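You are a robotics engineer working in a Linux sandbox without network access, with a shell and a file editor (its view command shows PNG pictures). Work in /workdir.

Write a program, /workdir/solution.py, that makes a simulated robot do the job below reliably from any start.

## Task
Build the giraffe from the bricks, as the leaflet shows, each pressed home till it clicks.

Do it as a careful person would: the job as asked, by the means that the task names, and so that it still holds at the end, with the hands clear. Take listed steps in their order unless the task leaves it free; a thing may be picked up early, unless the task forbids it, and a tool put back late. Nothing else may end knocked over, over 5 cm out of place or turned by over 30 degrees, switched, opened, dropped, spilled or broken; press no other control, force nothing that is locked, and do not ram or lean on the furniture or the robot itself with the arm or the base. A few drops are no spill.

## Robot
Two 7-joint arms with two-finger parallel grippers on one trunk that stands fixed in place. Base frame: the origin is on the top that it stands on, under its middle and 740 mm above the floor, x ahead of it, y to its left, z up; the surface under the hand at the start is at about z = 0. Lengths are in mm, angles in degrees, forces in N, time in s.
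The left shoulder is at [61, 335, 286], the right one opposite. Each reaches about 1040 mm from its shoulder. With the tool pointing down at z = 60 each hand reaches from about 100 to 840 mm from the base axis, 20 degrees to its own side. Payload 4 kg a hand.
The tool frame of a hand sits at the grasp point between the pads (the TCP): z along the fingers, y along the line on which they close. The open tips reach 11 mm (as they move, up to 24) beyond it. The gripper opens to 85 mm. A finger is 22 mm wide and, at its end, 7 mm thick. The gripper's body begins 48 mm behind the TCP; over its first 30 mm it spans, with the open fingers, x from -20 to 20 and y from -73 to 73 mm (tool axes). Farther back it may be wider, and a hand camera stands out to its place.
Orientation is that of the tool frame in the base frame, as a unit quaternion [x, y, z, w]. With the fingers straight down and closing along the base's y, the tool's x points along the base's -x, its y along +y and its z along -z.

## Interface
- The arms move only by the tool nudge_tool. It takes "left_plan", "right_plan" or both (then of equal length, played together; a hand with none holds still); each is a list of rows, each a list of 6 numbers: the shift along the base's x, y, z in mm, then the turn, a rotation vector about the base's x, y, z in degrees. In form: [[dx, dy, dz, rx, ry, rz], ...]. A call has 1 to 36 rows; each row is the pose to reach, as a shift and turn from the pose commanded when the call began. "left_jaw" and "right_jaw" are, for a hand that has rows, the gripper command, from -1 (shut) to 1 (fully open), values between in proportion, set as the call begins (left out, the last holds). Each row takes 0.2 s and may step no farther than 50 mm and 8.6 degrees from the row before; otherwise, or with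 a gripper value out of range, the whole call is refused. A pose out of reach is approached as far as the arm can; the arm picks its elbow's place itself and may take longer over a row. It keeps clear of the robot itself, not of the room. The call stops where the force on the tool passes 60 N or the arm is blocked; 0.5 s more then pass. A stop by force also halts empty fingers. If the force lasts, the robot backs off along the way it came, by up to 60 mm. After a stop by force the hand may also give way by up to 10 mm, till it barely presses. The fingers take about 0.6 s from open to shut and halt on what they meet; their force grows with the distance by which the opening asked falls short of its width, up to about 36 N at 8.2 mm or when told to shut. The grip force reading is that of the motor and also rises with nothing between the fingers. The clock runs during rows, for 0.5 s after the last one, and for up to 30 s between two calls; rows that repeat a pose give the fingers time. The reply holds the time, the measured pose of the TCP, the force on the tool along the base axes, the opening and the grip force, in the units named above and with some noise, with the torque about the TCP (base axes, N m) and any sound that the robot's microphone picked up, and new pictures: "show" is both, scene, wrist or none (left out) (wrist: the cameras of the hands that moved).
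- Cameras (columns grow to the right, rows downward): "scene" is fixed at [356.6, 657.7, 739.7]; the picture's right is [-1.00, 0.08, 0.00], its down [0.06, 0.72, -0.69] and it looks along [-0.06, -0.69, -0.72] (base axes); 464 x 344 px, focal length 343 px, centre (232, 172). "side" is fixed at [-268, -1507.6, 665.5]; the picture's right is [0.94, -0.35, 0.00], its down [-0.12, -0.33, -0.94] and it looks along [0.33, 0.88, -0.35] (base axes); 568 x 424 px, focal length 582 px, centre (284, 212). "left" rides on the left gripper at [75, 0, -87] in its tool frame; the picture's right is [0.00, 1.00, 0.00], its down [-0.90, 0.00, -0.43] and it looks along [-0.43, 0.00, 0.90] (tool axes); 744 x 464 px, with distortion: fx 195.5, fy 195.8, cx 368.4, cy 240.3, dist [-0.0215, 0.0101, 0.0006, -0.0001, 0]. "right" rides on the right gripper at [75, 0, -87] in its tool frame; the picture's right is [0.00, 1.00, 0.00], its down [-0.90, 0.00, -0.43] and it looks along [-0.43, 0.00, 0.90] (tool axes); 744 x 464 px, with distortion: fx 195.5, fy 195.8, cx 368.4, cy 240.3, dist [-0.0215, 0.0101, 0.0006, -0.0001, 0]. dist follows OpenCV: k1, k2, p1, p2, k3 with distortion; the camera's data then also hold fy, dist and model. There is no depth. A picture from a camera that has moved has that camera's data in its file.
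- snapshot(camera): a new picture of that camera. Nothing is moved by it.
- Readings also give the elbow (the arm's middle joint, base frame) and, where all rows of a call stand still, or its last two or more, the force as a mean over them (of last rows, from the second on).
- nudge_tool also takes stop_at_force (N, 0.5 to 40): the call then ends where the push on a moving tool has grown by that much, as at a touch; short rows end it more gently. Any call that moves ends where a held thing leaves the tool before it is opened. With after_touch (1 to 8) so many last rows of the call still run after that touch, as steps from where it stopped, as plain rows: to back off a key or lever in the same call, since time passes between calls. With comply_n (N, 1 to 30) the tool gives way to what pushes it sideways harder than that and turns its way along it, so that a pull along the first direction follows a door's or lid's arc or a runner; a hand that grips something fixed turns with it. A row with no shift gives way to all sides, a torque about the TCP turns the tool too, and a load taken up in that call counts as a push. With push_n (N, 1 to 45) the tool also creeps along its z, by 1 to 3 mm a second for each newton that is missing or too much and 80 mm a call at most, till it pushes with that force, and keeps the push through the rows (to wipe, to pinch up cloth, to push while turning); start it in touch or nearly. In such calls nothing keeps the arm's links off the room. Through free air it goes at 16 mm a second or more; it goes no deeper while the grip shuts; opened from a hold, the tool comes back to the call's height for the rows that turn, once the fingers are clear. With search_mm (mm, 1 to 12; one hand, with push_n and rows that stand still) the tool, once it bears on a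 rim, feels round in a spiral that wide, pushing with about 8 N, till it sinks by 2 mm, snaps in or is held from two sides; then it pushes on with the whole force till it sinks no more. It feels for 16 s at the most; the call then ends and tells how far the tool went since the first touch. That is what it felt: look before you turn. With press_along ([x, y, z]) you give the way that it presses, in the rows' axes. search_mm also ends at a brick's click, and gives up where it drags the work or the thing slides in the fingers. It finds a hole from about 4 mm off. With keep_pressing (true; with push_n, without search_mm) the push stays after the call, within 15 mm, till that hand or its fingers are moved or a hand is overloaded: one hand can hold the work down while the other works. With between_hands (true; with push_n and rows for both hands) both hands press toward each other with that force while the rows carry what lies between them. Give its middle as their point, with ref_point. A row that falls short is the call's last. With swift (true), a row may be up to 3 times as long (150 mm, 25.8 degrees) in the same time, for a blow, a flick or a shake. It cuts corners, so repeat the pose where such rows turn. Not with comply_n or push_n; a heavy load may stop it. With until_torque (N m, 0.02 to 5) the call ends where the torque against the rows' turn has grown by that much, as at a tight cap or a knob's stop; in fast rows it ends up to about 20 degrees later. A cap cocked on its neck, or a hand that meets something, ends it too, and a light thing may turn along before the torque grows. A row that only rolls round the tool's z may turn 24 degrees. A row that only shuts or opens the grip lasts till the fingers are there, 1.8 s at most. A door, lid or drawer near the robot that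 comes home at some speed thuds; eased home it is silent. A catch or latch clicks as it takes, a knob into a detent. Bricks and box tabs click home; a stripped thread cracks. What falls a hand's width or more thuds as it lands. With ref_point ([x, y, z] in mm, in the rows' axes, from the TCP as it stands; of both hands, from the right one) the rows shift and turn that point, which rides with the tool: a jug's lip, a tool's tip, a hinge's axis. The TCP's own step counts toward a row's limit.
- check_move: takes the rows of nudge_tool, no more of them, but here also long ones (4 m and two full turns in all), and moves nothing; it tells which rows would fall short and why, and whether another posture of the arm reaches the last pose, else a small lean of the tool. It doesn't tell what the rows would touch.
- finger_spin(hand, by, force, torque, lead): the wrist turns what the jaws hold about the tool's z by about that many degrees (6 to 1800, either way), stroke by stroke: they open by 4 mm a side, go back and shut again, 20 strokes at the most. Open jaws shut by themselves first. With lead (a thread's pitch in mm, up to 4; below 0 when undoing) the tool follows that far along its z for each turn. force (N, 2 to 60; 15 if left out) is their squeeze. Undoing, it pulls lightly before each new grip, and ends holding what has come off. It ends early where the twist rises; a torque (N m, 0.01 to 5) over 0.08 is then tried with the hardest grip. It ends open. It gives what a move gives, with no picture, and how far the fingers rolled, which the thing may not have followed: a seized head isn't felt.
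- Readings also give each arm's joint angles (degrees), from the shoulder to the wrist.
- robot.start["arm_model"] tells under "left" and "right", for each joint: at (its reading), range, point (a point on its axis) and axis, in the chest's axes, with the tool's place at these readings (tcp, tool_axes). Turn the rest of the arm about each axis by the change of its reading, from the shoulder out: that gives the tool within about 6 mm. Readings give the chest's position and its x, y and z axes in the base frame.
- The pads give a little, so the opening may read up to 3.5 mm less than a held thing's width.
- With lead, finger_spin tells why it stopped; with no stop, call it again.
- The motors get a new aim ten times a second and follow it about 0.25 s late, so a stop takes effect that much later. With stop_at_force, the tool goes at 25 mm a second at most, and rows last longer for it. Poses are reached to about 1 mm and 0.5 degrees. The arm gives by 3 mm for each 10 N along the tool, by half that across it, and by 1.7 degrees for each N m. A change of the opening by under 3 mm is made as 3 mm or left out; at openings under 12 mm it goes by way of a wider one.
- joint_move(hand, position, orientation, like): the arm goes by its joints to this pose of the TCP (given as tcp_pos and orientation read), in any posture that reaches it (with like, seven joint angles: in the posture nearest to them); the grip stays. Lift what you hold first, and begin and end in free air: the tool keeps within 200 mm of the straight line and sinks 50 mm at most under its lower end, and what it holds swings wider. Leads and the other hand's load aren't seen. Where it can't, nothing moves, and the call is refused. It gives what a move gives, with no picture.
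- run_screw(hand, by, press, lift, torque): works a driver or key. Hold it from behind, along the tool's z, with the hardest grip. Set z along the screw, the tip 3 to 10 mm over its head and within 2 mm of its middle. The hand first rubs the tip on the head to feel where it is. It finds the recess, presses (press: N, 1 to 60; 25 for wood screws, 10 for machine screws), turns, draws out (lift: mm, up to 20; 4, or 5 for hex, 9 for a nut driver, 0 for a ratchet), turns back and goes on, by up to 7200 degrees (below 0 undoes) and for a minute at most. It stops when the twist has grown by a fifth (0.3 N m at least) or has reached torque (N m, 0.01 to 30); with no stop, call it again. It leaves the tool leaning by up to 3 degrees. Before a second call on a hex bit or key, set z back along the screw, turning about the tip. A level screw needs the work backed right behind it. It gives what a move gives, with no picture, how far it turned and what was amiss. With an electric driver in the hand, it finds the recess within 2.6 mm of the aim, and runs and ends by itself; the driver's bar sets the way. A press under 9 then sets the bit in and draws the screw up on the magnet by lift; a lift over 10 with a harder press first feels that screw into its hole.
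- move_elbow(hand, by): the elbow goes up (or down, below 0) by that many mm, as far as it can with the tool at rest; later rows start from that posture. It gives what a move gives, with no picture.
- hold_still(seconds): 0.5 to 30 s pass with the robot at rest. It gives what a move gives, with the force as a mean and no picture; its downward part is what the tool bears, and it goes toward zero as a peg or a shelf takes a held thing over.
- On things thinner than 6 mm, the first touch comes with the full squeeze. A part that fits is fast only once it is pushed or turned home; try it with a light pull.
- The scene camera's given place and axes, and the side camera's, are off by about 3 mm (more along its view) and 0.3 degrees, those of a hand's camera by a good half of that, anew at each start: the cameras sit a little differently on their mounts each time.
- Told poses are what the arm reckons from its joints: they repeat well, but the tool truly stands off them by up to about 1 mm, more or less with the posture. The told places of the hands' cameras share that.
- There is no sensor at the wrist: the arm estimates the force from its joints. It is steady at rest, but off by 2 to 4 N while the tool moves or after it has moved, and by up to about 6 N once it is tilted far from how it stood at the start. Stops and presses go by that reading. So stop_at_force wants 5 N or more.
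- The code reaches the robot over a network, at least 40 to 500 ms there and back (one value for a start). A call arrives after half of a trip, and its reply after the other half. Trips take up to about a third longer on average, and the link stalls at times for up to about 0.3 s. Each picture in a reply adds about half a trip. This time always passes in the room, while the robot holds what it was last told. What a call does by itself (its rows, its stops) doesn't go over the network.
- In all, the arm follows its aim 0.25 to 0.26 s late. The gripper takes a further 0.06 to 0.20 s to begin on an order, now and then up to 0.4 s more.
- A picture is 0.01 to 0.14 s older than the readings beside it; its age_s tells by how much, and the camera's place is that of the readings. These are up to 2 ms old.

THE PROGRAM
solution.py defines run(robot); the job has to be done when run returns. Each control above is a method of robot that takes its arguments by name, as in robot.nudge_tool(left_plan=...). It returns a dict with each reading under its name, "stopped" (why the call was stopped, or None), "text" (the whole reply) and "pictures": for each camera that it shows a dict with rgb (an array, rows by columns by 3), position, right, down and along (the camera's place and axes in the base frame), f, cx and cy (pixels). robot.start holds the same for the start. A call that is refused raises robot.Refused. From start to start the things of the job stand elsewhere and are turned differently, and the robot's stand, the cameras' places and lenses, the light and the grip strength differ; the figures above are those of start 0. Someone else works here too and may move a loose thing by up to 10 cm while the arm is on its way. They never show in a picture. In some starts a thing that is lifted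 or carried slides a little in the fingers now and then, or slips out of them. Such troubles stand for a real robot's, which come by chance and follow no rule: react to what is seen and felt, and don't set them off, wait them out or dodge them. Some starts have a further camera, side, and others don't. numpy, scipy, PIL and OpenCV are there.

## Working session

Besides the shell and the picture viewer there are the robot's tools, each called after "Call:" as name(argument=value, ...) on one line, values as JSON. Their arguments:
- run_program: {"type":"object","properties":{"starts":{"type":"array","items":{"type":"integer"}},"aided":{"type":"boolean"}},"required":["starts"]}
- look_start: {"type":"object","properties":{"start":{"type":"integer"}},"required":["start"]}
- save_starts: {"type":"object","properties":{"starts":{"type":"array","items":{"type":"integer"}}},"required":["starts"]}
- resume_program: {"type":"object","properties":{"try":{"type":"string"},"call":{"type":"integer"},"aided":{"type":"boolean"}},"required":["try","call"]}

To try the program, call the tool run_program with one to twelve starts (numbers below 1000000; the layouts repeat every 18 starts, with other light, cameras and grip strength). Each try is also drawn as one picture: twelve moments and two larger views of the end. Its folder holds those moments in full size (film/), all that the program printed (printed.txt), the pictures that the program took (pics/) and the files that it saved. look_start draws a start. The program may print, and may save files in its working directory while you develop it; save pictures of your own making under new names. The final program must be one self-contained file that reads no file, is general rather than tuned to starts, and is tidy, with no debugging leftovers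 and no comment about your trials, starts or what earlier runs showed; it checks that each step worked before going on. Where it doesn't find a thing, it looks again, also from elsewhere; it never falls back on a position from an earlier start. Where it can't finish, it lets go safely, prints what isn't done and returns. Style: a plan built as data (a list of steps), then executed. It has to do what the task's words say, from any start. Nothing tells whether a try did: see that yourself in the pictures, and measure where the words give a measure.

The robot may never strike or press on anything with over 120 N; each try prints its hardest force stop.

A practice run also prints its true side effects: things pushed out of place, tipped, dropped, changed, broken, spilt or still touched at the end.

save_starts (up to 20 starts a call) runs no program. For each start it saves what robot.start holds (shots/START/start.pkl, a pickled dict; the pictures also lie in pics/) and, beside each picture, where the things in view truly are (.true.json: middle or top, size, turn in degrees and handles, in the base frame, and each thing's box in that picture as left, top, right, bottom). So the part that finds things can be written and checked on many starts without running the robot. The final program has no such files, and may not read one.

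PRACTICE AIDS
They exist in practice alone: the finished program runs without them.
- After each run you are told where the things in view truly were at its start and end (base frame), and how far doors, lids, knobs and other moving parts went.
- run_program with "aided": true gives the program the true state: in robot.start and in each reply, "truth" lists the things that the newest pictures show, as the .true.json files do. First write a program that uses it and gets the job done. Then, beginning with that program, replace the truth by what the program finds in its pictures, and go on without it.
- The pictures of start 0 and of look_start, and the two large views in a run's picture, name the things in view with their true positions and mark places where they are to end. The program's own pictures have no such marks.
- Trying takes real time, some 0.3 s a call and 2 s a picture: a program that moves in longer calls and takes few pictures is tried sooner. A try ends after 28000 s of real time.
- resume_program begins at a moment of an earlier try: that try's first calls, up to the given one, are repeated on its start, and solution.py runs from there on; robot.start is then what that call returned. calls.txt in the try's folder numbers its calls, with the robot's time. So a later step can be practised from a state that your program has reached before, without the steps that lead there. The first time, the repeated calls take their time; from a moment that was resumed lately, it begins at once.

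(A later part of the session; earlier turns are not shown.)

```bash
cd /workdir; wc -l parts/*.py; cat dev/make.sh; cat parts/00_head.py parts/05_plan.py parts/10_geom.py
```

```text
    16 parts/00_head.py
    74 parts/05_plan.py
    92 parts/10_geom.py
   186 parts/20_kin.py
   107 parts/30_view.py
    66 parts/35_leaflet.py
   190 parts/40_model.py
   254 parts/45_find.py
    60 parts/47_plate.py
   206 parts/50_table.py
   102 parts/55_grips.py
   130 parts/60_arm.py
   151 parts/65_choose.py
   556 parts/70_build.py
  2190 total
#!/bin/bash
cd /workdir
if [ "$1" = final ]; then cat parts/*.py | grep -v '#DEV$' > solution.py; else cat parts/*.py dev/tail.py $1 > solution.py; fi
python -c "import ast;ast.parse(open('/workdir/solution.py').read())" && wc -l solution.py
"""Build the leaflet's giraffe on the base plate.

The job is the list PLAN. For each brick in it the robot looks, picks the brick up, lines it up
with the studs by the hand camera, presses it home and checks the seat.
Lengths are in mm, angles in degrees, forces in N.
"""
import itertools
from collections import Counter, namedtuple
from contextlib import suppress
from dataclasses import dataclass, replace
from functools import cached_property, lru_cache

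import cv2
import numpy as np
from scipy.spatial.transform import Rotation

# ---------------------------------------------------------------------------------------------
# The plan
# ---------------------------------------------------------------------------------------------

STUD_PITCH, STUD_HEIGHT, BRICK_HEIGHT, PLATE_HEIGHT = 16.0, 4.3, 19.2, 6.4


@dataclass(frozen=True)
class Shape:
    name: str
    length: int                 # studs along its x
    width: int = 2
    height: float = BRICK_HEIGHT
    sloped: bool = False        # the slope runs down toward +x

    @property
    def size(self):
        return np.array([self.length * STUD_PITCH - 0.2, self.width * STUD_PITCH - 0.2, self.height])

    @property
    def same_turns(self):
        """Turns about z that leave the shape as it is."""
        return (0,) if self.sloped else (0, 90, 180, 270) if self.length == self.width else (0, 180)


SQUARE = Shape('2x2 brick', 2)
SLOPE = Shape('sloped brick', 2, sloped=True)
FOUR = Shape('2x4 brick', 4)
SIX = Shape('2x6 brick', 6)
PLATE = Shape('base plate', 12, 6, PLATE_HEIGHT)


@dataclass(frozen=True)
class Step:
    """One brick on the plate's two middle rows. The plate's x points the way the giraffe looks."""
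    panel: int
    colour: str
    shape: Shape
    along: int          # its middle, in studs from the plate's middle
    level: int
    yaw: int = 0
    hold_at: int = 0    # where to hold and press it, in studs from its own middle

    def __str__(self):
        return f'leaflet step {self.panel}, {self.colour} {self.shape.name}'

    @property
    def seat(self):
        return Pose.flat(self.along * STUD_PITCH, 0, PLATE_HEIGHT + self.level * BRICK_HEIGHT, self.yaw)

    def bears(self, other):
        return (other.level == self.level + 1
                and abs(other.along - self.along) < (other.shape.length + self.shape.length) / 2)


PLAN = [
    Step(2, 'brown', SQUARE, along=-4, level=0),
    Step(2, 'brown', SQUARE, along=0, level=0),
    Step(2, 'lime', SQUARE, along=4, level=0),
    Step(3, 'yellow', SQUARE, along=-4, level=1),
    Step(3, 'yellow', SQUARE, along=0, level=1),
    Step(3, 'lime', SLOPE, along=4, level=1),
    Step(4, 'yellow', SIX, along=-2, level=2),
    Step(5, 'orange', SQUARE, along=-2, level=3),
    Step(5, 'yellow', SLOPE, along=-4, level=3, yaw=180),
    Step(5, 'yellow', SQUARE, along=0, level=3),
    Step(6, 'orange', SQUARE, along=0, level=4),
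    Step(7, 'yellow', SQUARE, along=0, level=5),
    Step(8, 'orange', SQUARE, along=0, level=6),
    Step(9, 'yellow', FOUR, along=1, level=7, hold_at=-1),
    Step(10, 'brown', SLOPE, along=0, level=8),
]


# ---------------------------------------------------------------------------------------------
# Geometry
# ---------------------------------------------------------------------------------------------

UP = np.array([0.0, 0.0, 1.0])


def unit(v):
    v = np.asarray(v, float)
    return v / np.maximum(np.linalg.norm(v, axis=-1, keepdims=True), 1e-9)


def turn(axis, degrees):
    """Rotation matrix about the x, y or z axis."""
    return Rotation.from_euler(axis, degrees, degrees=True).as_matrix()


def rotvec(matrix):
    return Rotation.from_matrix(matrix).as_rotvec(degrees=True)


@dataclass(frozen=True, eq=False)
class Pose:
    """A rigid placement: position p and rotation matrix R."""
    p: np.ndarray
    R: np.ndarray

    @staticmethod
    def flat(x, y, z=0.0, yaw=0.0):
        return Pose(np.array([x, y, z], float), turn('z', yaw))

    def __matmul__(self, other):
        return Pose(self.p + self.R @ other.p, self.R @ other.R)

    def inverse(self):
        return Pose(-self.R.T @ self.p, self.R.T)

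    def apply(self, points):
        return np.asarray(points, float) @ self.R.T + self.p

    def shifted(self, by):
        return Pose(self.p + by, self.R)

    def turned(self, rot, pivot):
        """Turned by rot about a point that is given in its own frame."""
        return Pose(self.apply(pivot) - rot @ self.R @ pivot, rot @ self.R)

    def near(self, other, distance=15.0, angle=13.0):
        return (np.linalg.norm(self.p - other.p) < distance
                and np.linalg.norm(rotvec(self.R @ other.R.T)) < angle)

    def towards(self, other, share):
        step = Rotation.from_rotvec(share * rotvec(other.R @ self.R.T), degrees=True).as_matrix()
        return Pose(self.p + share * (other.p - self.p), step @ self.R)

    @property
    def yaw(self):
        return float(np.degrees(np.arctan2(self.R[1, 0], self.R[0, 0])))


def tool_down(yaw, pitch=0.0):
    """Fingers down; the hand looks along yaw and its fingers lean that way by pitch."""
    return turn('z', yaw) @ turn('y', 180.0 - pitch)


def gap(a, b):
    """Distance between two places on the table."""
    return float(np.hypot(a[0] - b[0], a[1] - b[1]))


@dataclass(eq=False)
class Box:
    pose: Pose
    half: np.ndarray

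    def distance(self, points):
        over = np.abs((points - self.pose.p) @ self.pose.R) - self.half
        return np.linalg.norm(np.maximum(over, 0), axis=-1) + np.minimum(over.max(-1), 0)


@dataclass(eq=False)
class Capsule:
    a: np.ndarray
    b: np.ndarray
    radius: float

    def distance(self, points):
        axis, offset = np.subtract(self.b, self.a), points - self.a
        share = np.clip((offset * axis).sum(-1) / (axis * axis).sum(-1), 0, 1)
        return np.linalg.norm(offset - share[..., None] * axis, axis=-1) - self.radius
```

```bash
cd /workdir; cat parts/70_build.py
```

```text
# ---------------------------------------------------------------------------------------------
# Doing the job
# ---------------------------------------------------------------------------------------------

PRESS_IN_HAND, PRESS_ON_TOP = 23.0, 46.0    # held by its sides, a brick slides under a harder push
# Try by try: how far the brick is slid round on the studs, and about which point beside the aim.
WIGGLES = [(1.2, (0, 0)), (1.6, (0, 0)), (1.2, (0.9, 0)), (1.2, (-0.5, 0.8)), (1.2, (-0.5, -0.8)), (2.2, (0, 0))]
TRIAL_LIFT = 7.0
BARE_SEAT = 0.22
TRIES_PER_STEP = 8


@dataclass(eq=False)
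class Load:
    """The brick in a hand."""
    arm: Arm
    brick: Brick
    width: float
    held: Pose      # the brick in the tool frame
    unmoved: bool = True

    @property
    def there(self):
        return abs(self.arm.opening - self.width) < 3.5

    @property
    def pose(self):
        return self.arm.pose @ self.held


def nearest_turn(shape, pose, like):
    """Of the poses that are the same for this shape, the one that is turned most like another."""
    return max((pose @ Pose.flat(0, 0, 0, spin) for spin in shape.same_turns),
               key=lambda one: np.trace(one.R.T @ like.R))


def bearers(step):
    """Where along the plate's studs the step's brick has something under it."""
    below = [other.along for other in PLAN if other.bears(step) and other.shape.length <= step.shape.length]
    return below or [step.along]


class Builder:
    def __init__(self, robot):
        self.link = Link(robot)
        self.arms = [Arm(self.link, side) for side in ('left', 'right')]
        self.rng = np.random.default_rng(0)
        self.table, self.load = Table([arm.chain.foot for arm in self.arms]), None
        self.focus = np.array([300.0, 0.0, 0.0])    # where a search begins

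    # --- getting about -----------------------------------------------------------------------

    def chooser(self):
        return Chooser(self.table, self.arms)

    def travel(self, arm, q):
        """Take an arm through free air to a posture."""
        other, = (one for one in self.arms if one is not arm)
        balls = [HAND_BALLS, finger_balls(arm.opening)]
        if self.load and self.load.arm is arm:
            balls.append(held_balls(self.load.brick.shape, self.load.held))
        obstacles = self.table.overhead() + other.chain.capsules(other.q)
        way = arm.chain.route(arm.q, q, np.vstack(balls), obstacles, self.rng)
        if way is None:
            raise Trouble(f'the {arm.side} arm finds no free way')
        for waypoint in way:
            for piece in arm.chain.split(arm.q, waypoint):
                arm.swing(piece)

    def park(self, arm):
        if np.abs(arm.q - arm.parked).max() > 12:
            self.travel(arm, arm.parked)

    def go(self, stop):
        """Bring the hand to the pose before a stop, with the other arm out of the way."""
        self.park(*(one for one in self.arms if one is not stop.arm))
        if np.abs(stop.arm.q - stop.q).max() > 3:
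            self.travel(stop.arm, stop.q)

    # --- looking -----------------------------------------------------------------------------

    def hand(self, arm):
        """What hides part of the table from that hand's camera."""
        solids = hand_solids(arm.pose, arm.opening)
        if self.load and self.load.arm is arm:
            return np.concatenate([solids, model_of(self.load.brick.shape).at(self.load.pose).solids])
        return solids

    def sight_plate(self, arm, view):
        """The plate's pose in this picture, or None. Its height also trims the camera's place."""
        plate = self.table.locate_plate(view, self.hand(arm))
        if plate and np.linalg.norm(plate.p - view.pose.p) < 420 and arm.pose.R[2, 2] < -0.9:
            error = plate.p[2]
            if abs(arm.camera_trim + error) < 7:
                arm.camera_trim += error
                view.pose, plate = view.pose.shifted(-error * UP), plate.shifted(-error * UP)
        return plate

    def take_in(self, arm, view):
        plate = self.table.plate
        if plate is None or in_sight(view, plate.apply(rim_marks(0, 5)), self.hand(arm)).mean() > 0.5:
            self.sight_plate(arm, view)
        self.table.notice(view, self.hand(arm))

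    def look_at(self, point, distance):
        yaws = np.arange(0, 360, 45) + self.rng.uniform(0, 45)
        stop = self.chooser().lookout(point, distance, yaws, pitches=(0, -25, -50))
        note('look_at', point, distance, stop and stop.arm.side)  #DEV
        if stop:
            self.go(stop)
            self.take_in(stop.arm, stop.arm.picture())
            self.table.visited.append(stop.tool)

    def look_again(self, brick):
        self.table.bricks.remove(brick)
        self.look_at(brick.middle, 200)

    def sweep(self, done, distance, looks=16):
        """Look at the parts of the table not yet seen, the near ones first, until done() holds."""
        table = self.table
        for _ in range(looks):
            cells = table.cells[table.unseen]
            if done() or not len(cells):
                return
            crowd = (np.linalg.norm(cells[:, None] - cells, axis=2) < distance / 2).sum(1)
            point = cells[(np.sqrt(crowd) - np.linalg.norm(cells - self.focus, axis=1) / 110).argmax()]
            table.unseen &= np.linalg.norm(table.cells - point, axis=1) > 70
            self.look_at(point, distance)

    def survey(self):
        """Find the leaflet, the plate and as many bricks as the plan has."""
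        views = {name: View(picture) for name, picture in self.link.readings['pictures'].items()}
        stand = find_leaflet(list(views.values()))
        for arm in self.arms:
            if stand is None:
                arm.move(arm.aim.shifted(150 * UP), stride=40)
                views[arm.side] = arm.picture()
                stand = find_leaflet(list(views.values()))
        edge = stand and find_back_edge(list(views.values()), stand)
        self.table = table = Table([arm.chain.foot for arm in self.arms], stand, edge)
        for arm in self.arms:
            self.take_in(arm, views[arm.side])
        self.sweep(lambda: table.plate and not any(map(table.lacks, BRICK_COLOURS)), 300, looks=3)
        if table.plate is None:
            self.find_plate()

    def find_plate(self):
        """Look for the plate where it was, then all over the table."""
        table, before = self.table, self.table.plate
        if before:
            self.look_at(before.p + (table.height + 20) * UP, 210)
        for distance in (330, 260):
            table.unseen[:] = True
            self.sweep(lambda: table.plate is not before, distance)
        if table.plate is before:
            raise DeadEnd('the base plate is not to be seen')

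    def find(self, step):
        """The known bricks that may be of the step's kind; where there is none, look for one."""
        table = self.table

        def fitting():
            return [brick for brick in table.bricks if brick.score > GOOD_FIT and brick.may_be_for(step)]

        def check_doubtful():
            alike = [brick for brick in table.bricks if brick.colour == step.colour]
            for brick in sorted(alike, key=lambda one: (one.score > GOOD_FIT, -one.seen_from)):
                if not fitting() and brick in table.bricks and not all(brick.rank[:2]):
                    self.look_again(brick)

        for distance in (280, 230, 280):
            self.sweep(lambda: fitting() or not table.lacks(step.colour), distance)
            check_doubtful()
            self.sweep(fitting, distance)
            check_doubtful()
            if fitting():
                return fitting()
            table.unseen[:] = True
            for brick in table.bricks:
                brick.seen_from = np.inf
        raise DeadEnd('no such brick is to be seen')

    def sight_load(self, view):
        """Bring the held brick's place in the hand up to date; object if it isn't what it should be."""
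        load, tool = self.load, self.load.arm.pose
        model, hand = model_of(load.brick.shape), hand_solids(tool, load.arm.opening)
        guess = load.pose
        frame = np.c_[unit(np.cross(tool.R[:, 1], UP)), tool.R[:, 1], UP]
        kept, _ = slide(view, model, guess, hand, (0.8, 0.8, 0), (5, 4, 0), frame)
        kept, score = refine(view, model, kept, (3, 3, 0.6 if load.unmoved else 1.0, 0.2, 0.3, 0.3), hand, frame)
        middle = Pose(tool.apply([0, 0, tip_reach(load.width) - 6]), frame)
        tried = [slide(view, model, middle @ Pose(np.zeros(3), turn('y', pitch)) @ middle.inverse() @ kept,
                       hand, (1.5, 0, 1.5), (8, 0, 7), frame) for pitch in range(-36, 37, 6)]
        free = max(tried, key=lambda one: one[1])[0]
        for _ in range(2):
            free, free_score = refine(view, model, free, (3, 3, 3, 0.3, 4, 0.3), hand, frame)
        apart = np.linalg.norm(free.apply(model.points) - kept.apply(model.points), axis=1).max()
        gain = evidence(view, model, free, hand) / max(evidence(view, model, kept, hand), 0.1)
        note('load', (tool.inverse() @ kept).p, score, 'free', frame.T @ (free.p - kept.p), frame.T @ rotvec(free.R @ kept.R.T), free_score, gain)  #DEV
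        if apart > 1.5 and gain > 1.06:
            kept, score, load.unmoved = free, free_score, False
        elif load.unmoved:
            kept = Pose(kept.p, guess.R)
        if score < GOOD_FIT:
            raise Trouble('the brick in the hand is not seen as expected')
        seen = tool.inverse() @ kept
        load.held = tool.inverse() @ kept.shifted((guess.p[2] - kept.p[2]) * UP) if load.unmoved else seen
        return seen

    # --- taking and leaving ------------------------------------------------------------------

    def choose(self, step):
        """The next transfer that brings a brick to the step's seat or nearer, or clears the way to one.

        A brick that has fallen on the plate goes first.
        """
        found, chooser = self.find(step), self.chooser()
        for bricks in (list(filter(self.table.on_plate, found)), found):
            direct = list(filter(None, (chooser.direct(brick, step) for brick in bricks
                                        if brick.is_for(step) and not self.table.on_plate(brick))))
            if direct:
                return min(direct, key=lambda transfer: transfer.cost)
            for brick in sorted(bricks, key=lambda one: not one.is_for(step)):
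                transfer = chooser.relay(brick, step if brick.is_for(step) else None, self.rng)
                if transfer:
                    return transfer
        for brick in self.table.around(found):
            transfer = chooser.relay(brick, None, self.rng)
            if transfer:
                return transfer
        self.look_again(found[0])
        raise Trouble('no arm can get at the brick')

    def take(self, transfer):
        """Look at the brick from close by and, if it lies as believed, pick it up."""
        arm, grip, planned = transfer.take.arm, transfer.grip, transfer.take.tool
        opening = grip.width + TAKING_ROOM
        self.go(transfer.take)
        arm.move(transfer.take.before, opening=opening, rest=2)
        view = arm.picture()
        if shows(view, transfer.brick, self.table.covers(self.hand(arm))):
            transfer.brick.seen_from = np.inf
        self.take_in(arm, view)
        self.table.visited.append(planned)
        for brick in self.table.bricks:
            if brick.is_for(transfer.brick) and all(brick.rank[:2]):
                pose = nearest_turn(brick.shape, brick.pose, planned @ grip.tool.inverse())
                tool = pose @ grip.tool
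                stop = tool.near(planned) and self.chooser().at_table(arm, tool, opening, brick)
                if stop:
                    break
        else:
            if transfer.brick in self.table.bricks:
                self.look_again(transfer.brick)
            return False
        self.table.bricks.remove(brick)
        self.focus = brick.pose.p
        arm.retreat = stop.before
        arm.move(stop.before.towards(tool, 0.4))
        arm.move(tool, stride=8, stop_at_force=12)
        arm.move(tool, opening=0, rest=3)
        held = grip.tool.inverse()
        held = held.shifted((arm.pose.inverse().apply(pose.p) - held.p) * [1, 0, 1])
        self.load = Load(arm, brick, grip.width, held)
        if not self.load.there:
            self.load = None
            arm.move(tool, opening=opening, rest=3)
            raise Trouble('the fingers did not close on the brick as meant')
        return True

    def withdraw(self, arm):
        """Go back into free air from between the bricks."""
        target, arm.retreat = arm.retreat, None
        if target:
            arm.move(target)

    def release(self):
        arm, width = self.load.arm, self.load.width
        self.load = None
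        arm.move(arm.aim, opening=width + LEAVING_ROOM, rest=3)
        self.withdraw(arm)

    def set_down(self, stop, settles):
        """Leave the held brick on the table, to settle in that pose."""
        arm, brick = stop.arm, self.load.brick
        self.go(stop)
        view = arm.picture()
        self.take_in(arm, view)
        if not self.chooser().at_table(arm, stop.tool, self.load.width + LEAVING_ROOM, None):
            raise Trouble('the spot on the table is not free')
        with suppress(Trouble):
            self.sight_load(view)
        lowest = (stop.tool @ self.load.held).apply(hull_of(brick.shape))[:, 2].min()
        tool = stop.tool.shifted(max(0.5 - lowest, -1.0) * UP)
        arm.retreat = stop.before
        arm.move(stop.before.towards(tool, 0.7))
        with suppress(Trouble):
            arm.move(tool, stride=3, rest=1, stop_at_force=8)
        self.release()
        self.focus = settles.p
        self.table.bricks.append(replace(brick, pose=settles, seen_from=np.inf))
        self.take_in(arm, arm.picture())

    def fetch(self, step):
        """Get the step's brick into a hand, in a grip that can seat it.

        Gives the stop at the seat, or None for a brick that clings to the plate already.
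        """
        for _ in range(10):
            transfer = self.choose(step)
            note('transfer', step, transfer.take.arm.side, transfer.brick.pose.p, 'tool z', transfer.take.tool.R[:, 2], 'to', transfer.settles and transfer.settles.p, transfer.leave.tool.R[:, 2])  #DEV
            if not self.take(transfer):
                continue
            arm, brick = self.load.arm, self.load.brick
            if brick.upright and brick.pose.p[2] > 3 and not self.try_lift(arm):
                if brick.is_for(step) and gap(brick.pose.p, (self.table.plate @ step.seat).p) < 5:
                    return None
                self.release()
                raise Trouble('a brick clings to the plate where it does not belong')
            self.withdraw(arm)
            if transfer.settles is None:
                return transfer.leave
            self.set_down(transfer.leave, transfer.settles)
        raise Trouble('the brick could not be taken')

    # --- seating -----------------------------------------------------------------------------

    def home_pose(self, step, view, plate):
        """The tool's pose at which the held brick is home, as this picture has it."""
        if plate is None:
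            raise Trouble('the plate is not where it was')
        held = self.sight_load(view)
        seat = nearest_turn(step.shape, plate @ step.seat, self.load.pose)
        seat = Pose.flat(*seat.p, seat.yaw)
        home = seat @ held.inverse()
        tips = held.inverse().apply([(x, 0, tip_reach(self.load.width)) for x in (-11, 11)])
        hold = (plate.inverse() @ seat).apply(tips.mean(0))[0] / STUD_PITCH - step.along - step.hold_at
        note('home', (seat.inverse() @ self.load.arm.pose @ held).p, rotvec((seat.inverse() @ self.load.arm.pose @ held).R), 'tips', tips[:, 2], hold, 'dz', (self.load.arm.pose @ held).p[2] - self.load.pose.p[2], plate.p[2])  #DEV
        lowest = STUD_HEIGHT + 0.3 if step.level in (0, 3) else 1.0
        if tips[:, 2].min() < lowest or tips[:, 2].mean() > 15 or abs(hold) > 0.5 or home.R[2, 2] > -0.9:
            raise Trouble('the brick has slid too far in the fingers')
        return home

    def approach(self, step, stop):
        """Bring the held brick to just over its seat, following the plate if that has moved."""
        arm = stop.arm
        for _ in range(4):
            self.go(stop)
            view = arm.picture()
            plate = self.sight_plate(arm, view)
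            home = self.home_pose(step, view, plate)
            stop = self.chooser().at_seat(arm, home, self.load.width + LEAVING_ROOM, step)
            if stop is None:
                raise Trouble('the seat is out of reach in this grip')
            if gap(home.p, arm.pose.p) < 14:
                break
        else:
            raise Trouble('the hand does not get over the seat')
        if self.table.seat_shows(view, plate, step, self.hand(arm)) < BARE_SEAT:
            raise Trouble('the seat is not bare')
        aside = sum(2.0 * np.sign(step.along - other.along) * self.table.plate.R[:, 0]
                    for other in self.table.built
                    if other.level == step.level and abs(step.along - other.along) == 2)
        arm.retreat = stop.before
        arm.move(stop.before.shifted(aside), home.shifted(aside + 28 * UP))
        arm.move(home.shifted(aside + 15 * UP), home.shifted(aside / 4 + 12 * UP), stride=7, rest=1)

    def wiggle(self, arm, home, radius):
        """Set the brick lightly on the studs and slide it round there, so that it drops between them."""
        touch = home.shifted(1.8 * UP)
        arm.move(home.shifted(9 * UP), touch, stride=1.0)
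        touch = touch.shifted((touch.p - arm.pose.p) * [0.7, 0.7, 0])
        shares = np.linspace(0, 1, int(14 * radius))[1:]
        angles = self.rng.uniform(0, 2 * np.pi) + 2 * np.pi * (0.6 + radius) * shares
        spiral = radius * np.sqrt(shares)[:, None] * np.c_[np.cos(angles), np.sin(angles), 0 * angles]
        note('  touch', arm.pose.p - home.p, arm.read('wrist_force'))  #DEV
        arm.move(*map(touch.shifted, spiral), touch)
        note('  wiggled', arm.pose.p - home.p, arm.read('wrist_force'))  #DEV

    def press(self, arm, home, limit, idle, due):
        """Push down toward a height until the joins due have clicked or the force is at its limit; ease off."""
        force = np.zeros(3)
        target = arm.aim.shifted((home - 3 - arm.aim.p[2]) * UP)
        with suppress(Trouble):
            while True:
                force = arm.weigh(target) - idle
                note('  press', arm.aim.p[2] - home, arm.pose.p[2] - home, force, self.link.joins - due)  #DEV
                if (self.link.joins >= due or force[2] > limit - 2 or arm.pose.p[2] < home - 2.5
                        or arm.aim.p[2] < home - 1.3 * SAG * limit - 2):
                    break
                deeper = np.clip(SAG * (limit - force[2]), 1, limit / 9)
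                target = arm.aim.shifted(0.1 * force * [1, 1, 0] - deeper * UP)
        arm.move(Pose(arm.pose.p + 0.03 * force[2] * UP, arm.aim.R), stride=6, rest=1)

    def try_lift(self, arm):
        """Lift the held brick a little. Gives the picture from there, or None if the plate came too."""
        start = arm.aim
        arm.move(start.shifted(TRIAL_LIFT * UP), stride=3, rest=1)
        view = arm.picture()
        rests, risen = (slide(view, self.table.build, self.table.plate.shifted(height * UP), self.hand(arm),
                              (0.8, 0.8, 1), (5, 5, 2))[1] for height in (0, TRIAL_LIFT))
        note('lift', rests, risen)  #DEV
        if rests > max(risen, 0.25):
            return view
        arm.move(start, stride=2, rest=1)
        return None

    def press_in(self, step, due):
        """Work the held brick onto its studs, until it clicks or at least clings to them."""
        arm, heard = self.load.arm, self.link.clicks
        view = arm.picture()
        for radius, beside in WIGGLES:
            home = self.home_pose(step, view, self.table.locate_plate(view, self.hand(arm)))
            if gap(home.p, arm.pose.p) > 5:
                raise Trouble('the plate or the brick has moved')
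            home = home.shifted(TEST_OFFSET())  #DEV
            idle = arm.read('wrist_force')
            self.wiggle(arm, home.shifted([*beside, 0]), radius)
            self.press(arm, home.p[2], PRESS_IN_HAND, idle, due)
            if self.link.clicks > heard:
                return
            if not self.load.there:
                raise Trouble('the brick has left the fingers')
            view = self.try_lift(arm)
            if view is None:
                return
        raise Trouble('the brick does not find its studs')

    def press_on_top(self, arm, step):
        """Push a brick with the shut fingers, over each thing that bears it. Gives how proud it stands."""
        plate, proud = self.table.plate, []
        arm.move(arm.aim, opening=0, rest=3)
        for along in bearers(step):
            top = plate.apply([along * STUD_PITCH, 0, step.seat.p[2] + BRICK_HEIGHT + STUD_HEIGHT])
            top -= 6 * step.shape.sloped * (plate @ step.seat).R[:, 0]
            rot = arm.aim.R
            home = Pose(top - tip_reach(0) * rot[:, 2] + PAD_HALF_WIDTH * abs(rot[2, 0]) * UP, rot)
            arm.retreat = Pose(np.r_[home.p[:2], max(arm.aim.p[2], home.p[2] + 12)], rot)
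            arm.move(arm.retreat, home.shifted(7 * UP), rest=1)
            self.press(arm, home.p[2], PRESS_ON_TOP, arm.read('wrist_force'), self.link.joins + 1)
            proud.append(arm.pose.p[2] - home.p[2])
            self.withdraw(arm)
        arm.move(arm.aim.shifted(10 * UP), opening=46, rest=3)
        return max(proud)

    def build(self, step):
        """Fetch the step's brick and seat it; finish from above what the grip could not press."""
        stop = self.fetch(step)
        arm, due = self.load.arm, self.link.joins + 1
        if stop:
            self.approach(step, stop)
            self.press_in(step, due)
        self.release()
        clicked = self.link.joins >= due
        if clicked:
            self.table.built.append(step)
        view = arm.picture()
        plate = self.sight_plate(arm, view)
        if not plate or self.table.brick_shows(view, plate, step, self.hand(arm)) < GOOD_FIT:
            raise Trouble('the brick is not seen on its seat')
        if not clicked or len(bearers(step)) > 1:
            proud = self.press_on_top(arm, step)
            if not clicked:
                if self.link.joins < due and proud > 1.8:
                    raise Trouble('the brick did not go home')
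                self.table.built.append(step)

    def inspect(self):
        """Look at the giraffe from its side, and strike off what isn't there."""
        table = self.table
        yaws = table.plate.yaw + np.array([90, -90, 70, -70, 110, -110, 45, -45, 135, -135])
        point = table.plate.p + (table.height + 20) * UP
        stop = self.chooser().lookout(point, 240, yaws, pitches=(30, -50, -35))
        if stop:
            self.go(stop)
            view = stop.arm.picture()
            plate = self.sight_plate(stop.arm, view)
            if plate:
                table.check_build(view, plate, self.hand(stop.arm))
            table.notice(view, self.hand(stop.arm))

    # --- when something goes wrong -----------------------------------------------------------

    def free_hands(self):
        """Get the hands empty and into free air."""
        if self.load:
            self.load.arm.move(self.load.arm.aim, opening=0, rest=3)
            if not self.load.there:
                self.focus, self.load = self.load.arm.pose.p * [1, 1, 0], None
        for arm in self.arms:
            self.withdraw(arm)
        if self.load:
            load = self.load
            found = self.chooser().resting_place(load.arm, load.brick.shape, load.held, load.width, self.rng)
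            if found is None:
                raise Trouble('there is no place to set the brick down')
            self.set_down(*found)

    def recover(self, step):
        """Take stock after a mishap: the plate, what stands on it, and a brick that may have fallen."""
        self.free_hands()
        self.table.unseen[:] = True
        self.find_plate()
        if self.table.built:
            self.inspect()
        self.sweep(lambda: step is None or not self.table.lacks(step.colour), 250, looks=3)

    def carry_out(self, plan):
        """Do the steps in their order, taking up the work again after each mishap."""
        mishaps, troubled = Counter(), False
        while True:
            step = next((step for step in plan if step not in self.table.built), None)
            try:
                if troubled:
                    self.recover(step)
                    troubled = False
                elif step:
                    self.build(step)
                else:
                    self.inspect()
                    if len(self.table.built) == len(plan):
                        return
            except Exception as trouble:
                if not isinstance(trouble, Trouble): print(traceback.format_exc())  #DEV
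                print(f'{step or "at the end"}: {trouble}')
                mishaps[step], troubled = mishaps[step] + 1, True
                if mishaps[step] >= TRIES_PER_STEP or isinstance(trouble, DeadEnd):
                    return

    def finish(self):
        """Leave nothing in the hands and take both arms clear."""
        with suppress(Trouble):
            self.free_hands()
        if self.load:
            arm = self.load.arm
            arm.retreat = arm.aim
            with suppress(Trouble):
                arm.move(arm.aim.shifted(-arm.aim.p[2] * UP), stop_at_force=8)
            with suppress(Trouble):
                self.release()
        for arm in sorted(self.arms, key=lambda one: -one.pose.p[2]):
            with suppress(Trouble):
                self.withdraw(arm)
                self.park(arm)


def run(robot):
    builder = Builder(robot)
    try:
        builder.survey()
        builder.carry_out(PLAN)
    except Trouble as trouble:
        print(trouble)
    builder.finish()
    left = [step for step in PLAN if step not in builder.table.built]
    print('\n'.join(f'Not done: {step}' for step in left) or 'The giraffe is built.')
```

```bash
cd /workdir; cat parts/47_plate.py parts/50_table.py parts/60_arm.py
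```

```text
def rim_marks(outward, height):
    """Points round the plate, so far outside its rim."""
    x, y = PLATE.size[:2] / 2 + outward
    return np.array([(a, side * y, height) for a in np.linspace(-x, x, 13) for side in (-1, 1)]
                    + [(side * x, b, height) for b in np.linspace(-y, y, 9) for side in (-1, 1)])


def plate_outline(view, guess, others):
    """The plate's rough pose by its green on the wood, and how many points of its rim tell it."""
    contrast = view.colours['green'] - view.colours['wood']
    inner = np.vstack([rim_marks(-4, PLATE_HEIGHT), rim_marks(-20, PLATE_HEIGHT)[::2]])
    outer = rim_marks(7, 3)

    def score(params):
        inside, outside = (sample(contrast, view.project(spread_flat(marks, params))).sum(1)
                           for marks in (inner, outer))
        return inside - outside

    seeds = [] if guess is None else [(*guess.p[:2], guess.yaw)]
    for blob in sorted(blobs(view.colours['green'] > 0.4), key=len)[-3:]:
        spread = view.meet(blob[::len(blob) // 300 + 1], PLATE_HEIGHT)
        if not hidden(spread.mean(0)[None], view.pose.p, others)[0]:
            (x, y), _, yaw = cv2.minAreaRect(np.float32(spread[:, :2]))
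            seeds += [(x, y, yaw), (x, y, yaw + 90)]
    stages = [((8, 8, 3), (5, 5, 3)), ((2, 2, 1), (3, 3, 3))]
    found = [search(score, np.array(seed), stages) for seed in seeds]
    if not found:
        return None, 0.0
    (x, y, yaw), best = max(found, key=lambda one: one[1])
    if guess is not None:
        yaw += 180 * round((guess.yaw - yaw) / 180)
    return Pose.flat(x, y, 0, yaw), best


def fit_plate(view, build, guess, others):
    """The exact pose of the plate with what stands on it, or None where it isn't seen well."""
    rough, support = plate_outline(view, guess, others)
    if support < 45:
        return None

    def fit(start, favour=0.0):
        pose, _ = slide(view, build, start, others, (1, 1, 1.5), (5, 5, 3))
        pose, _ = refine(view, build, pose, (5, 5, 3, 0.4, 0.4, 2), others)
        pose, score = refine(view, build, pose, (2, 2, 2, 0.3, 0.3, 1), others, reaches=(1.2, 1.0, 1.0))
        return score + favour, pose

    enough = 0.45 - support / 700
    fits = [fit(guess, 0.03)] if guess is not None and gap(guess.p, rough.p) < 50 else []
    for twist in (0, -1.5, 1.5):
        if not any(score > enough + 0.15 and gap(pose.p, rough.p) < 7 for score, pose in fits):
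            fits.append(fit(rough @ Pose.flat(0, 0, 0, twist)))
    _, best = max(fits, key=lambda one: one[0])
    if guess is None or gap(guess.p, best.p) > 5:
        fits += [fit(best @ Pose.flat(*STUD_PITCH * way), -0.03) for way in COMPASS[::4]]
    score, best = max(fits, key=lambda one: one[0])
    note('plate', best.p, rotvec(best.R), support, score, np.array([s for s, _ in fits]))  #DEV
    unmoved = guess is not None and gap(guess.p, best.p) < 3 and gap(rough.p, best.p) < 6
    return best if score > enough - 0.1 * unmoved else None


# ---------------------------------------------------------------------------------------------
# What is known of the table
# ---------------------------------------------------------------------------------------------

SIGHT = 560.0
LOOSE_THINGS = Box(Pose.flat(0, 0), np.array([2000, 2000, 26]))


class Table:
    """The leaflet, the plate with what is built on it, and the loose bricks as last seen."""

    def __init__(self, feet, stand=None, back_edge=None):
        leaflet = leaflet_obstacles(stand) if stand else []
        self.room = room_obstacles(back_edge) if back_edge else []
        self.fixed = TRUNK + leaflet + self.room
        self.screens = np.array([box_solid(-box.half, box.half, box.pose) for box in leaflet]
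                                + [box_solid((-45, -45, 0), (45, 45, 290), Pose.flat(*foot)) for foot in feet]
                                + [box_solid((-35, -35, 0), (35, 35, 120))])
        self.plate, self.built, self.bricks = None, [], []
        self.visited = []   # poses from which a hand has looked already; a new one shows more
        self.landmarks = [*feet, *(stand.apply(on_sheet((-200, 200), (0,))) if stand else [])]
        cells = np.array(list(itertools.product(range(-20, 941, 40), range(-620, 621, 40), [12])), float)
        bodies = self.fixed + [Capsule(foot, foot + UP, 60) for foot in feet]
        self.cells = cells[np.min([body.distance(cells) for body in bodies], 0) > 12]
        self.unseen = np.ones(len(self.cells), bool)

    @property
    def build(self):
        """The model of the plate and its bricks, in the plate's frame."""
        return Model.join([model_of(PLATE)] + [model_of(step.shape).at(step.seat) for step in self.built])

    @property
    def standing(self):
        return [Brick(step.colour, step.shape, self.plate @ step.seat) for step in self.built]

    @property
    def supports(self):
        """The plate and its bricks."""
        return [Brick('green', PLATE, self.plate), *self.standing] if self.plate else []

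    @property
    def height(self):
        return max([step.level + 1 for step in self.built] + [0]) * BRICK_HEIGHT

    @property
    def wanted(self):
        """For each colour, the shapes that are still to be built in."""
        shapes = {}
        for step in PLAN:
            if step not in self.built and step.shape not in shapes.setdefault(step.colour, []):
                shapes[step.colour].append(step.shape)
        return shapes

    def on_plate(self, brick):
        """Whether a loose brick lies on the plate, at its rim or on what is built."""
        return bool(self.plate) and all(abs(self.plate.inverse().apply(brick.middle)[:2]) < PLATE.size[:2] / 2 + 16)

    def around(self, bricks):
        """The other loose bricks that lie close to these, the nearest first."""
        def distance(other):
            return min(brick.box.distance(other.hull).min() for brick in bricks)
        return sorted((other for other in self.bricks if other not in bricks and distance(other) < 50),
                      key=distance)

    def obstacles(self, but=None):
        return self.fixed + [brick.box for brick in self.supports + self.bricks if brick is not but]

    def overhead(self, but=None):
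        """What an arm on its way has to clear."""
        tall = [brick.box for brick in self.supports + self.bricks
                if brick is not but and brick.hull[:, 2].max() > 26]
        return self.fixed + [LOOSE_THINGS] + tall

    def lacks(self, colour):
        """Whether fewer bricks of that colour are known than the plan has."""
        known = [brick for brick in self.bricks if brick.score > GOOD_FIT] + self.built
        return (sum(one.colour == colour for one in known) < sum(step.colour == colour for step in PLAN))

    def free_spots(self, shape, but=None):
        """Places between known things where a brick could stand alone, the handiest first."""
        outline = cv2.convexHull(np.float32([*self.landmarks, self.plate.p])[:, :2].copy())
        spots = self.cells[[cv2.pointPolygonTest(outline, tuple(cell[:2]), True) > 10 for cell in self.cells]]
        room = np.min([body.distance(spots) for body in self.obstacles(but)], 0) - shape.size[0] / 2
        cost = np.linalg.norm(spots - self.plate.p, axis=1) + 4 * np.maximum(0, 90 - room)
        chosen = []
        for spot in spots[room > 35][cost[room > 35].argsort()]:
            if all(gap(spot, other) > 110 for other in chosen):
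                chosen.append(spot)
        return chosen

    def locate_plate(self, view, hand):
        """Bring the plate's place up to date. Gives its pose as this picture has it, or None."""
        pose = fit_plate(view, self.build, self.plate, np.concatenate([hand, self.screens]))
        if pose:
            self.plate = Pose.flat(*pose.p[:2], 0, pose.yaw)
        return pose

    def seat_shows(self, view, plate, step, hand):
        """How well the picture shows the studs that the step's brick is to cover."""
        others = [other for other in self.built if other.level <= step.level and other != step]
        build = Model.join([model_of(PLATE)] + [model_of(other.shape).at(other.seat) for other in others])
        local = step.seat.inverse().apply(build.points)
        under = (np.abs(local[:, :2]) < step.shape.size[:2] / 2 - 1).all(1) & (np.abs(local[:, 2] - 4) < 1)
        seen = visible(view, build.only(under), plate, hand)
        score = agreement(view, *edge_pixels(view, seen, plate)).mean() if len(seen.points) > 40 else 1.0
        note('seat', len(seen.points), float(score))  #DEV
        return score

    def brick_shows(self, view, plate, step, hand):
        """How well the picture shows the step's brick on its seat."""
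        solids = [model_of(other.shape).at(plate @ other.seat).solids for other in self.built if other != step]
        others, model, seat = np.concatenate([hand, *solids]), model_of(step.shape), plate @ step.seat
        pose, _ = slide(view, model, seat.shifted(2 * UP), others, (0, 0, 0.5), (0, 0, 8))
        pose, score = refine(view, model, pose, (0.4, 0.4, 2, 0.3, 0.3, 0.5), others)
        note('placed', (seat.inverse() @ pose).p, score, colour_of(view, silhouette(view, pose.apply(hull_of(step.shape)))))  #DEV
        return score

    def check_build(self, view, plate, hand):
        """Strike off the built bricks that a picture from the side shows neither by colour nor by edges."""
        solids = np.concatenate([hand, self.screens, self.build.at(plate).solids])
        flanks = list(itertools.product((-12, -8, -4), (-16.5, 16.5), (5, 9, 13)))
        for step in sorted(self.built, key=lambda one: -one.level):
            points = (plate @ step.seat).apply(flanks)
            shares = sample(view.colours[step.colour], view.project(points[~hidden(points, view.pose.p, solids)]))
            note('check', step, len(shares), shares.mean() if len(shares) else -1)  #DEV
            if (len(shares) > 4 and shares.mean() < 0.15 and not any(step.bears(other) for other in self.built)
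                    and self.brick_shows(view, plate, step, hand) < GOOD_FIT):
                self.built.remove(step)

    def covers(self, hand=NO_SOLIDS):
        """The solids that may hide a loose brick."""
        return np.concatenate([hand, self.screens, *(brick.model.solids[:1] for brick in self.standing)])

    def notice(self, view, hand):
        """Bring the loose bricks in this picture up to date."""
        others = self.covers(hand)
        self.unseen &= ~in_sight(view, self.cells, others, 0.85 * SIGHT)
        for brick in list(self.bricks):
            if brick in self.bricks and shows(view, brick, others) and not stays(view, brick, others):
                self.bricks.remove(brick)
                if np.linalg.norm(brick.pose.p - view.pose.p) < CLOSE_LOOK and brick.score > GOOD_FIT:
                    self.examine(view, np.argwhere(silhouette(view, brick.hull))[:, ::-1], brick.colour, others)
        for colour in self.wanted:
            tried = np.zeros(view.rgb.shape[:2], bool)
            for _ in range(3):
                taken = np.zeros(tried.shape, np.uint8)
                for brick in self.bricks + [brick for brick in self.standing if brick.colour == colour]:
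                    taken |= silhouette(view, brick.hull)
                taken = cv2.dilate(taken, np.ones((5, 5), np.uint8)) > 0
                for blob in blobs((view.colours[colour] > 0.4) & ~taken & ~tried):
                    on_hand = hidden(view.meet(blob[::10], 0), view.pose.p, hand).mean() > 0.5
                    tried[blob[:, 1], blob[:, 0]] = on_hand or not self.examine(view, blob, colour, others)

    def examine(self, view, blob, colour, others):
        """Enter the brick behind a patch, or a guess that wants a closer look. True for a good fit."""
        place, along, down = view.meet(blob.mean(0) + [(0, 0), (1, 0), (0, 1)], 12)
        area = len(blob) * np.linalg.norm(np.cross(along - place, down - place))
        if (not 200 < area < 20000 or not in_sight(view, place[None], self.screens)[0]
                or any(box.distance(place) < 0 for box in self.room)):
            return False
        neighbours = self.fixed + [brick.box for brick in self.bricks if brick.score > GOOD_FIT]
        supports = [brick.box for brick in self.supports]
        brick = identify(view, blob, colour, self.wanted.get(colour, []), supports, neighbours, others)
        if brick is None:
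            if (area < 600 or np.linalg.norm(place - view.pose.p) < CLOSE_LOOK
                    or hidden(place[None], view.pose.p, others)[0]):
                return False
            brick = Brick(colour, SQUARE, Pose.flat(*place[:2]), seen_from=np.inf)
        surroundings = brick.middle + (brick.hull - brick.middle) * [1.3, 1.3, 1]
        share = 0.5 if brick.score > CLEAR_FIT and self.on_plate(brick) else 0.8
        if not shows(view, brick, others, share) or not in_sight(view, surroundings, NO_SOLIDS).all():
            brick.seen_from = np.inf
        rivals = [other for other in self.bricks if brick.overlaps(other)]
        if any(other.rank >= brick.rank for other in rivals):
            return False
        note('see', brick.colour, brick.shape.name, brick.pose.p, brick.pose.yaw, brick.pose.R[2], brick.score, brick.seen_from)  #DEV
        self.bricks = [other for other in self.bricks if other not in rivals] + [brick]
        if brick.score > GOOD_FIT and brick.seen_from < SIGHT:
            self.landmarks.append(brick.pose.p)
        return brick.score > GOOD_FIT


def in_sight(view, points, others, sight=SIGHT):
    """Which points the camera sees from near enough and from steeply enough above."""
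    rays, pixels = points - view.pose.p, view.project(points)
    distance = np.linalg.norm(rays, axis=1)
    seen = (distance < sight) & (-rays[:, 2] > 0.55 * distance)
    seen &= ((pixels > 4) & (pixels < view.size - 5)).all(1)
    return seen & ~hidden(points, view.pose.p, others)


def shows(view, brick, others, share=0.8):
    return in_sight(view, brick.hull, others).mean() >= share


def stays(view, brick, others):
    """False where this picture can tell better what lies there, or shows that the brick is gone."""
    distance = np.linalg.norm(brick.pose.p - view.pose.p)
    if distance < 0.8 * brick.seen_from and not (brick.seen_from < CLOSE_LOOK and brick.score > CLEAR_FIT):
        return False
    pose, score = refine(view, model_of(brick.shape), brick.pose, (3, 3, 1.5, 0.5, 0.5, 3), others)
    if score > max(0.75 * brick.score, GOOD_FIT) and gap(pose.p, brick.pose.p) < 4:
        return True
    return distance > max(brick.seen_from, 200) and view.colours['wood'][silhouette(view, brick.hull)].mean() < 0.4


# ---------------------------------------------------------------------------------------------
# Commands to the arms
# ---------------------------------------------------------------------------------------------

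FULL_OPENING = 85.0
PARKED = np.array([4, -12, 0, 42, 0, 50, 0], float)
SAG = 0.38      # mm by which the arm gives for each newton that it presses with


class Trouble(Exception):
    """A part of the job did not go as meant."""


class Refusal(Trouble):
    """The robot would not do as told, and has not moved."""


class DeadEnd(Trouble):
    """Trying again would not help."""


class Link:
    """The robot, its latest readings and the sounds heard so far."""

    def __init__(self, robot):
        self.robot, self.readings, self.sounds = robot, dict(robot.start), ''

    @property
    def clicks(self):
        return self.sounds.count('click')

    @property
    def joins(self):
        """The clicks, less the pops of bricks that have come apart again."""
        return self.clicks - self.sounds.count('pop')

    def call(self, control, **arguments):
        try:
            reply = getattr(self.robot, control)(**arguments)
        except self.robot.Refused as refusal:
            refused(control, arguments, refusal)  #DEV
            raise Refusal(f'{control} was refused: {refusal}') from refusal
        record(control, arguments, reply)  #DEV
        self.readings.update(reply)
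        self.sounds += str(reply.get('heard', ''))
        return reply


class Arm:
    def __init__(self, link, side):
        start = link.robot.start
        chest = Pose(np.array(start['chest position']), np.array(start['chest axes']).T)
        self.link, self.side = link, side
        self.chain = Chain(start['arm_model'][side], chest)
        self.aim = self.pose        # the pose last commanded
        self.retreat = None         # the way back into free air, while the hand is among the bricks
        self.camera_trim = 0.0      # by how much the camera sits farther along the tool than told

    def read(self, name):
        return np.array(self.link.readings[f'{self.side}_{name}'], float)

    @property
    def q(self):
        return self.read('joint angles')

    @property
    def pose(self):
        return Pose(self.read('tcp_pos'), Rotation.from_quat(self.read('orientation')).as_matrix())

    @property
    def opening(self):
        return float(self.read('grip_width'))

    @property
    def parked(self):
        """The posture in which it is out of the other arm's way."""
        return np.r_[PARKED[:6], np.clip(self.q[6], -150, 150)]

    def move(self, *targets, opening=None, rest=0, stride=20.0, **options):
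        """Take the tool along straight lines through the targets, then rest for some rows."""
        way = [self.aim]
        for target in targets:
            last = way[-1]
            count = max(np.linalg.norm(target.p - last.p) / stride,
                        np.linalg.norm(rotvec(target.R @ last.R.T)) / 7, 1)
            way += [last.towards(target, share) for share in np.linspace(0, 1, int(np.ceil(count)) + 1)[1:]]
        options[f'{self.side}_plan'] = [
            np.r_[pose.p - self.aim.p, rotvec(pose.R @ self.aim.R.T)].round(3).tolist()
            for pose in way[1:] + way[-1:] * rest]
        if opening is not None:
            options[f'{self.side}_jaw'] = float(np.clip(2 * opening / FULL_OPENING - 1, -1, 1))
        reply = self.link.call('nudge_tool', **options)
        self.arrive(way[-1], reply)
        return reply

    def swing(self, q):
        """Go by the joints to a posture; where that is refused, by halves, and a short way straight."""
        pose = self.chain.pose(q)
        try:
            reply = self.link.call('joint_move', hand=self.side, position=pose.p.tolist(), like=q.tolist(),
                                   orientation=Rotation.from_matrix(pose.R).as_quat().tolist())
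        except Refusal:
            if np.abs(q - self.q).max() < 12:
                self.move(pose)
            else:
                self.swing((self.q + q) / 2)
                self.swing(q)
            return
        if reply['stopped']:
            self.link.call('hold_still', seconds=0.5)
        self.arrive(pose, reply)

    def arrive(self, target, reply):
        """Keep track of the commanded pose, and object where the tool has not got there."""
        leeway = 4 + 1.5 * SAG * np.linalg.norm(self.read('wrist_force'))
        if reply['stopped'] or np.linalg.norm(self.pose.p - target.p) > leeway:
            self.aim = self.pose
            raise Trouble(reply['stopped'] or f'the {self.side} hand fell short')
        self.aim = target

    def weigh(self, target):
        """Move a little and give the force on the tool at rest there."""
        return np.array(self.move(target, rest=2, stride=1.0)[f'{self.side}_mean force'])

    def picture(self):
        view = View(self.link.call('snapshot', camera=self.side)['pictures'][self.side])
        view.pose = view.pose.shifted(self.camera_trim * self.pose.R[:, 2])
        return view
```

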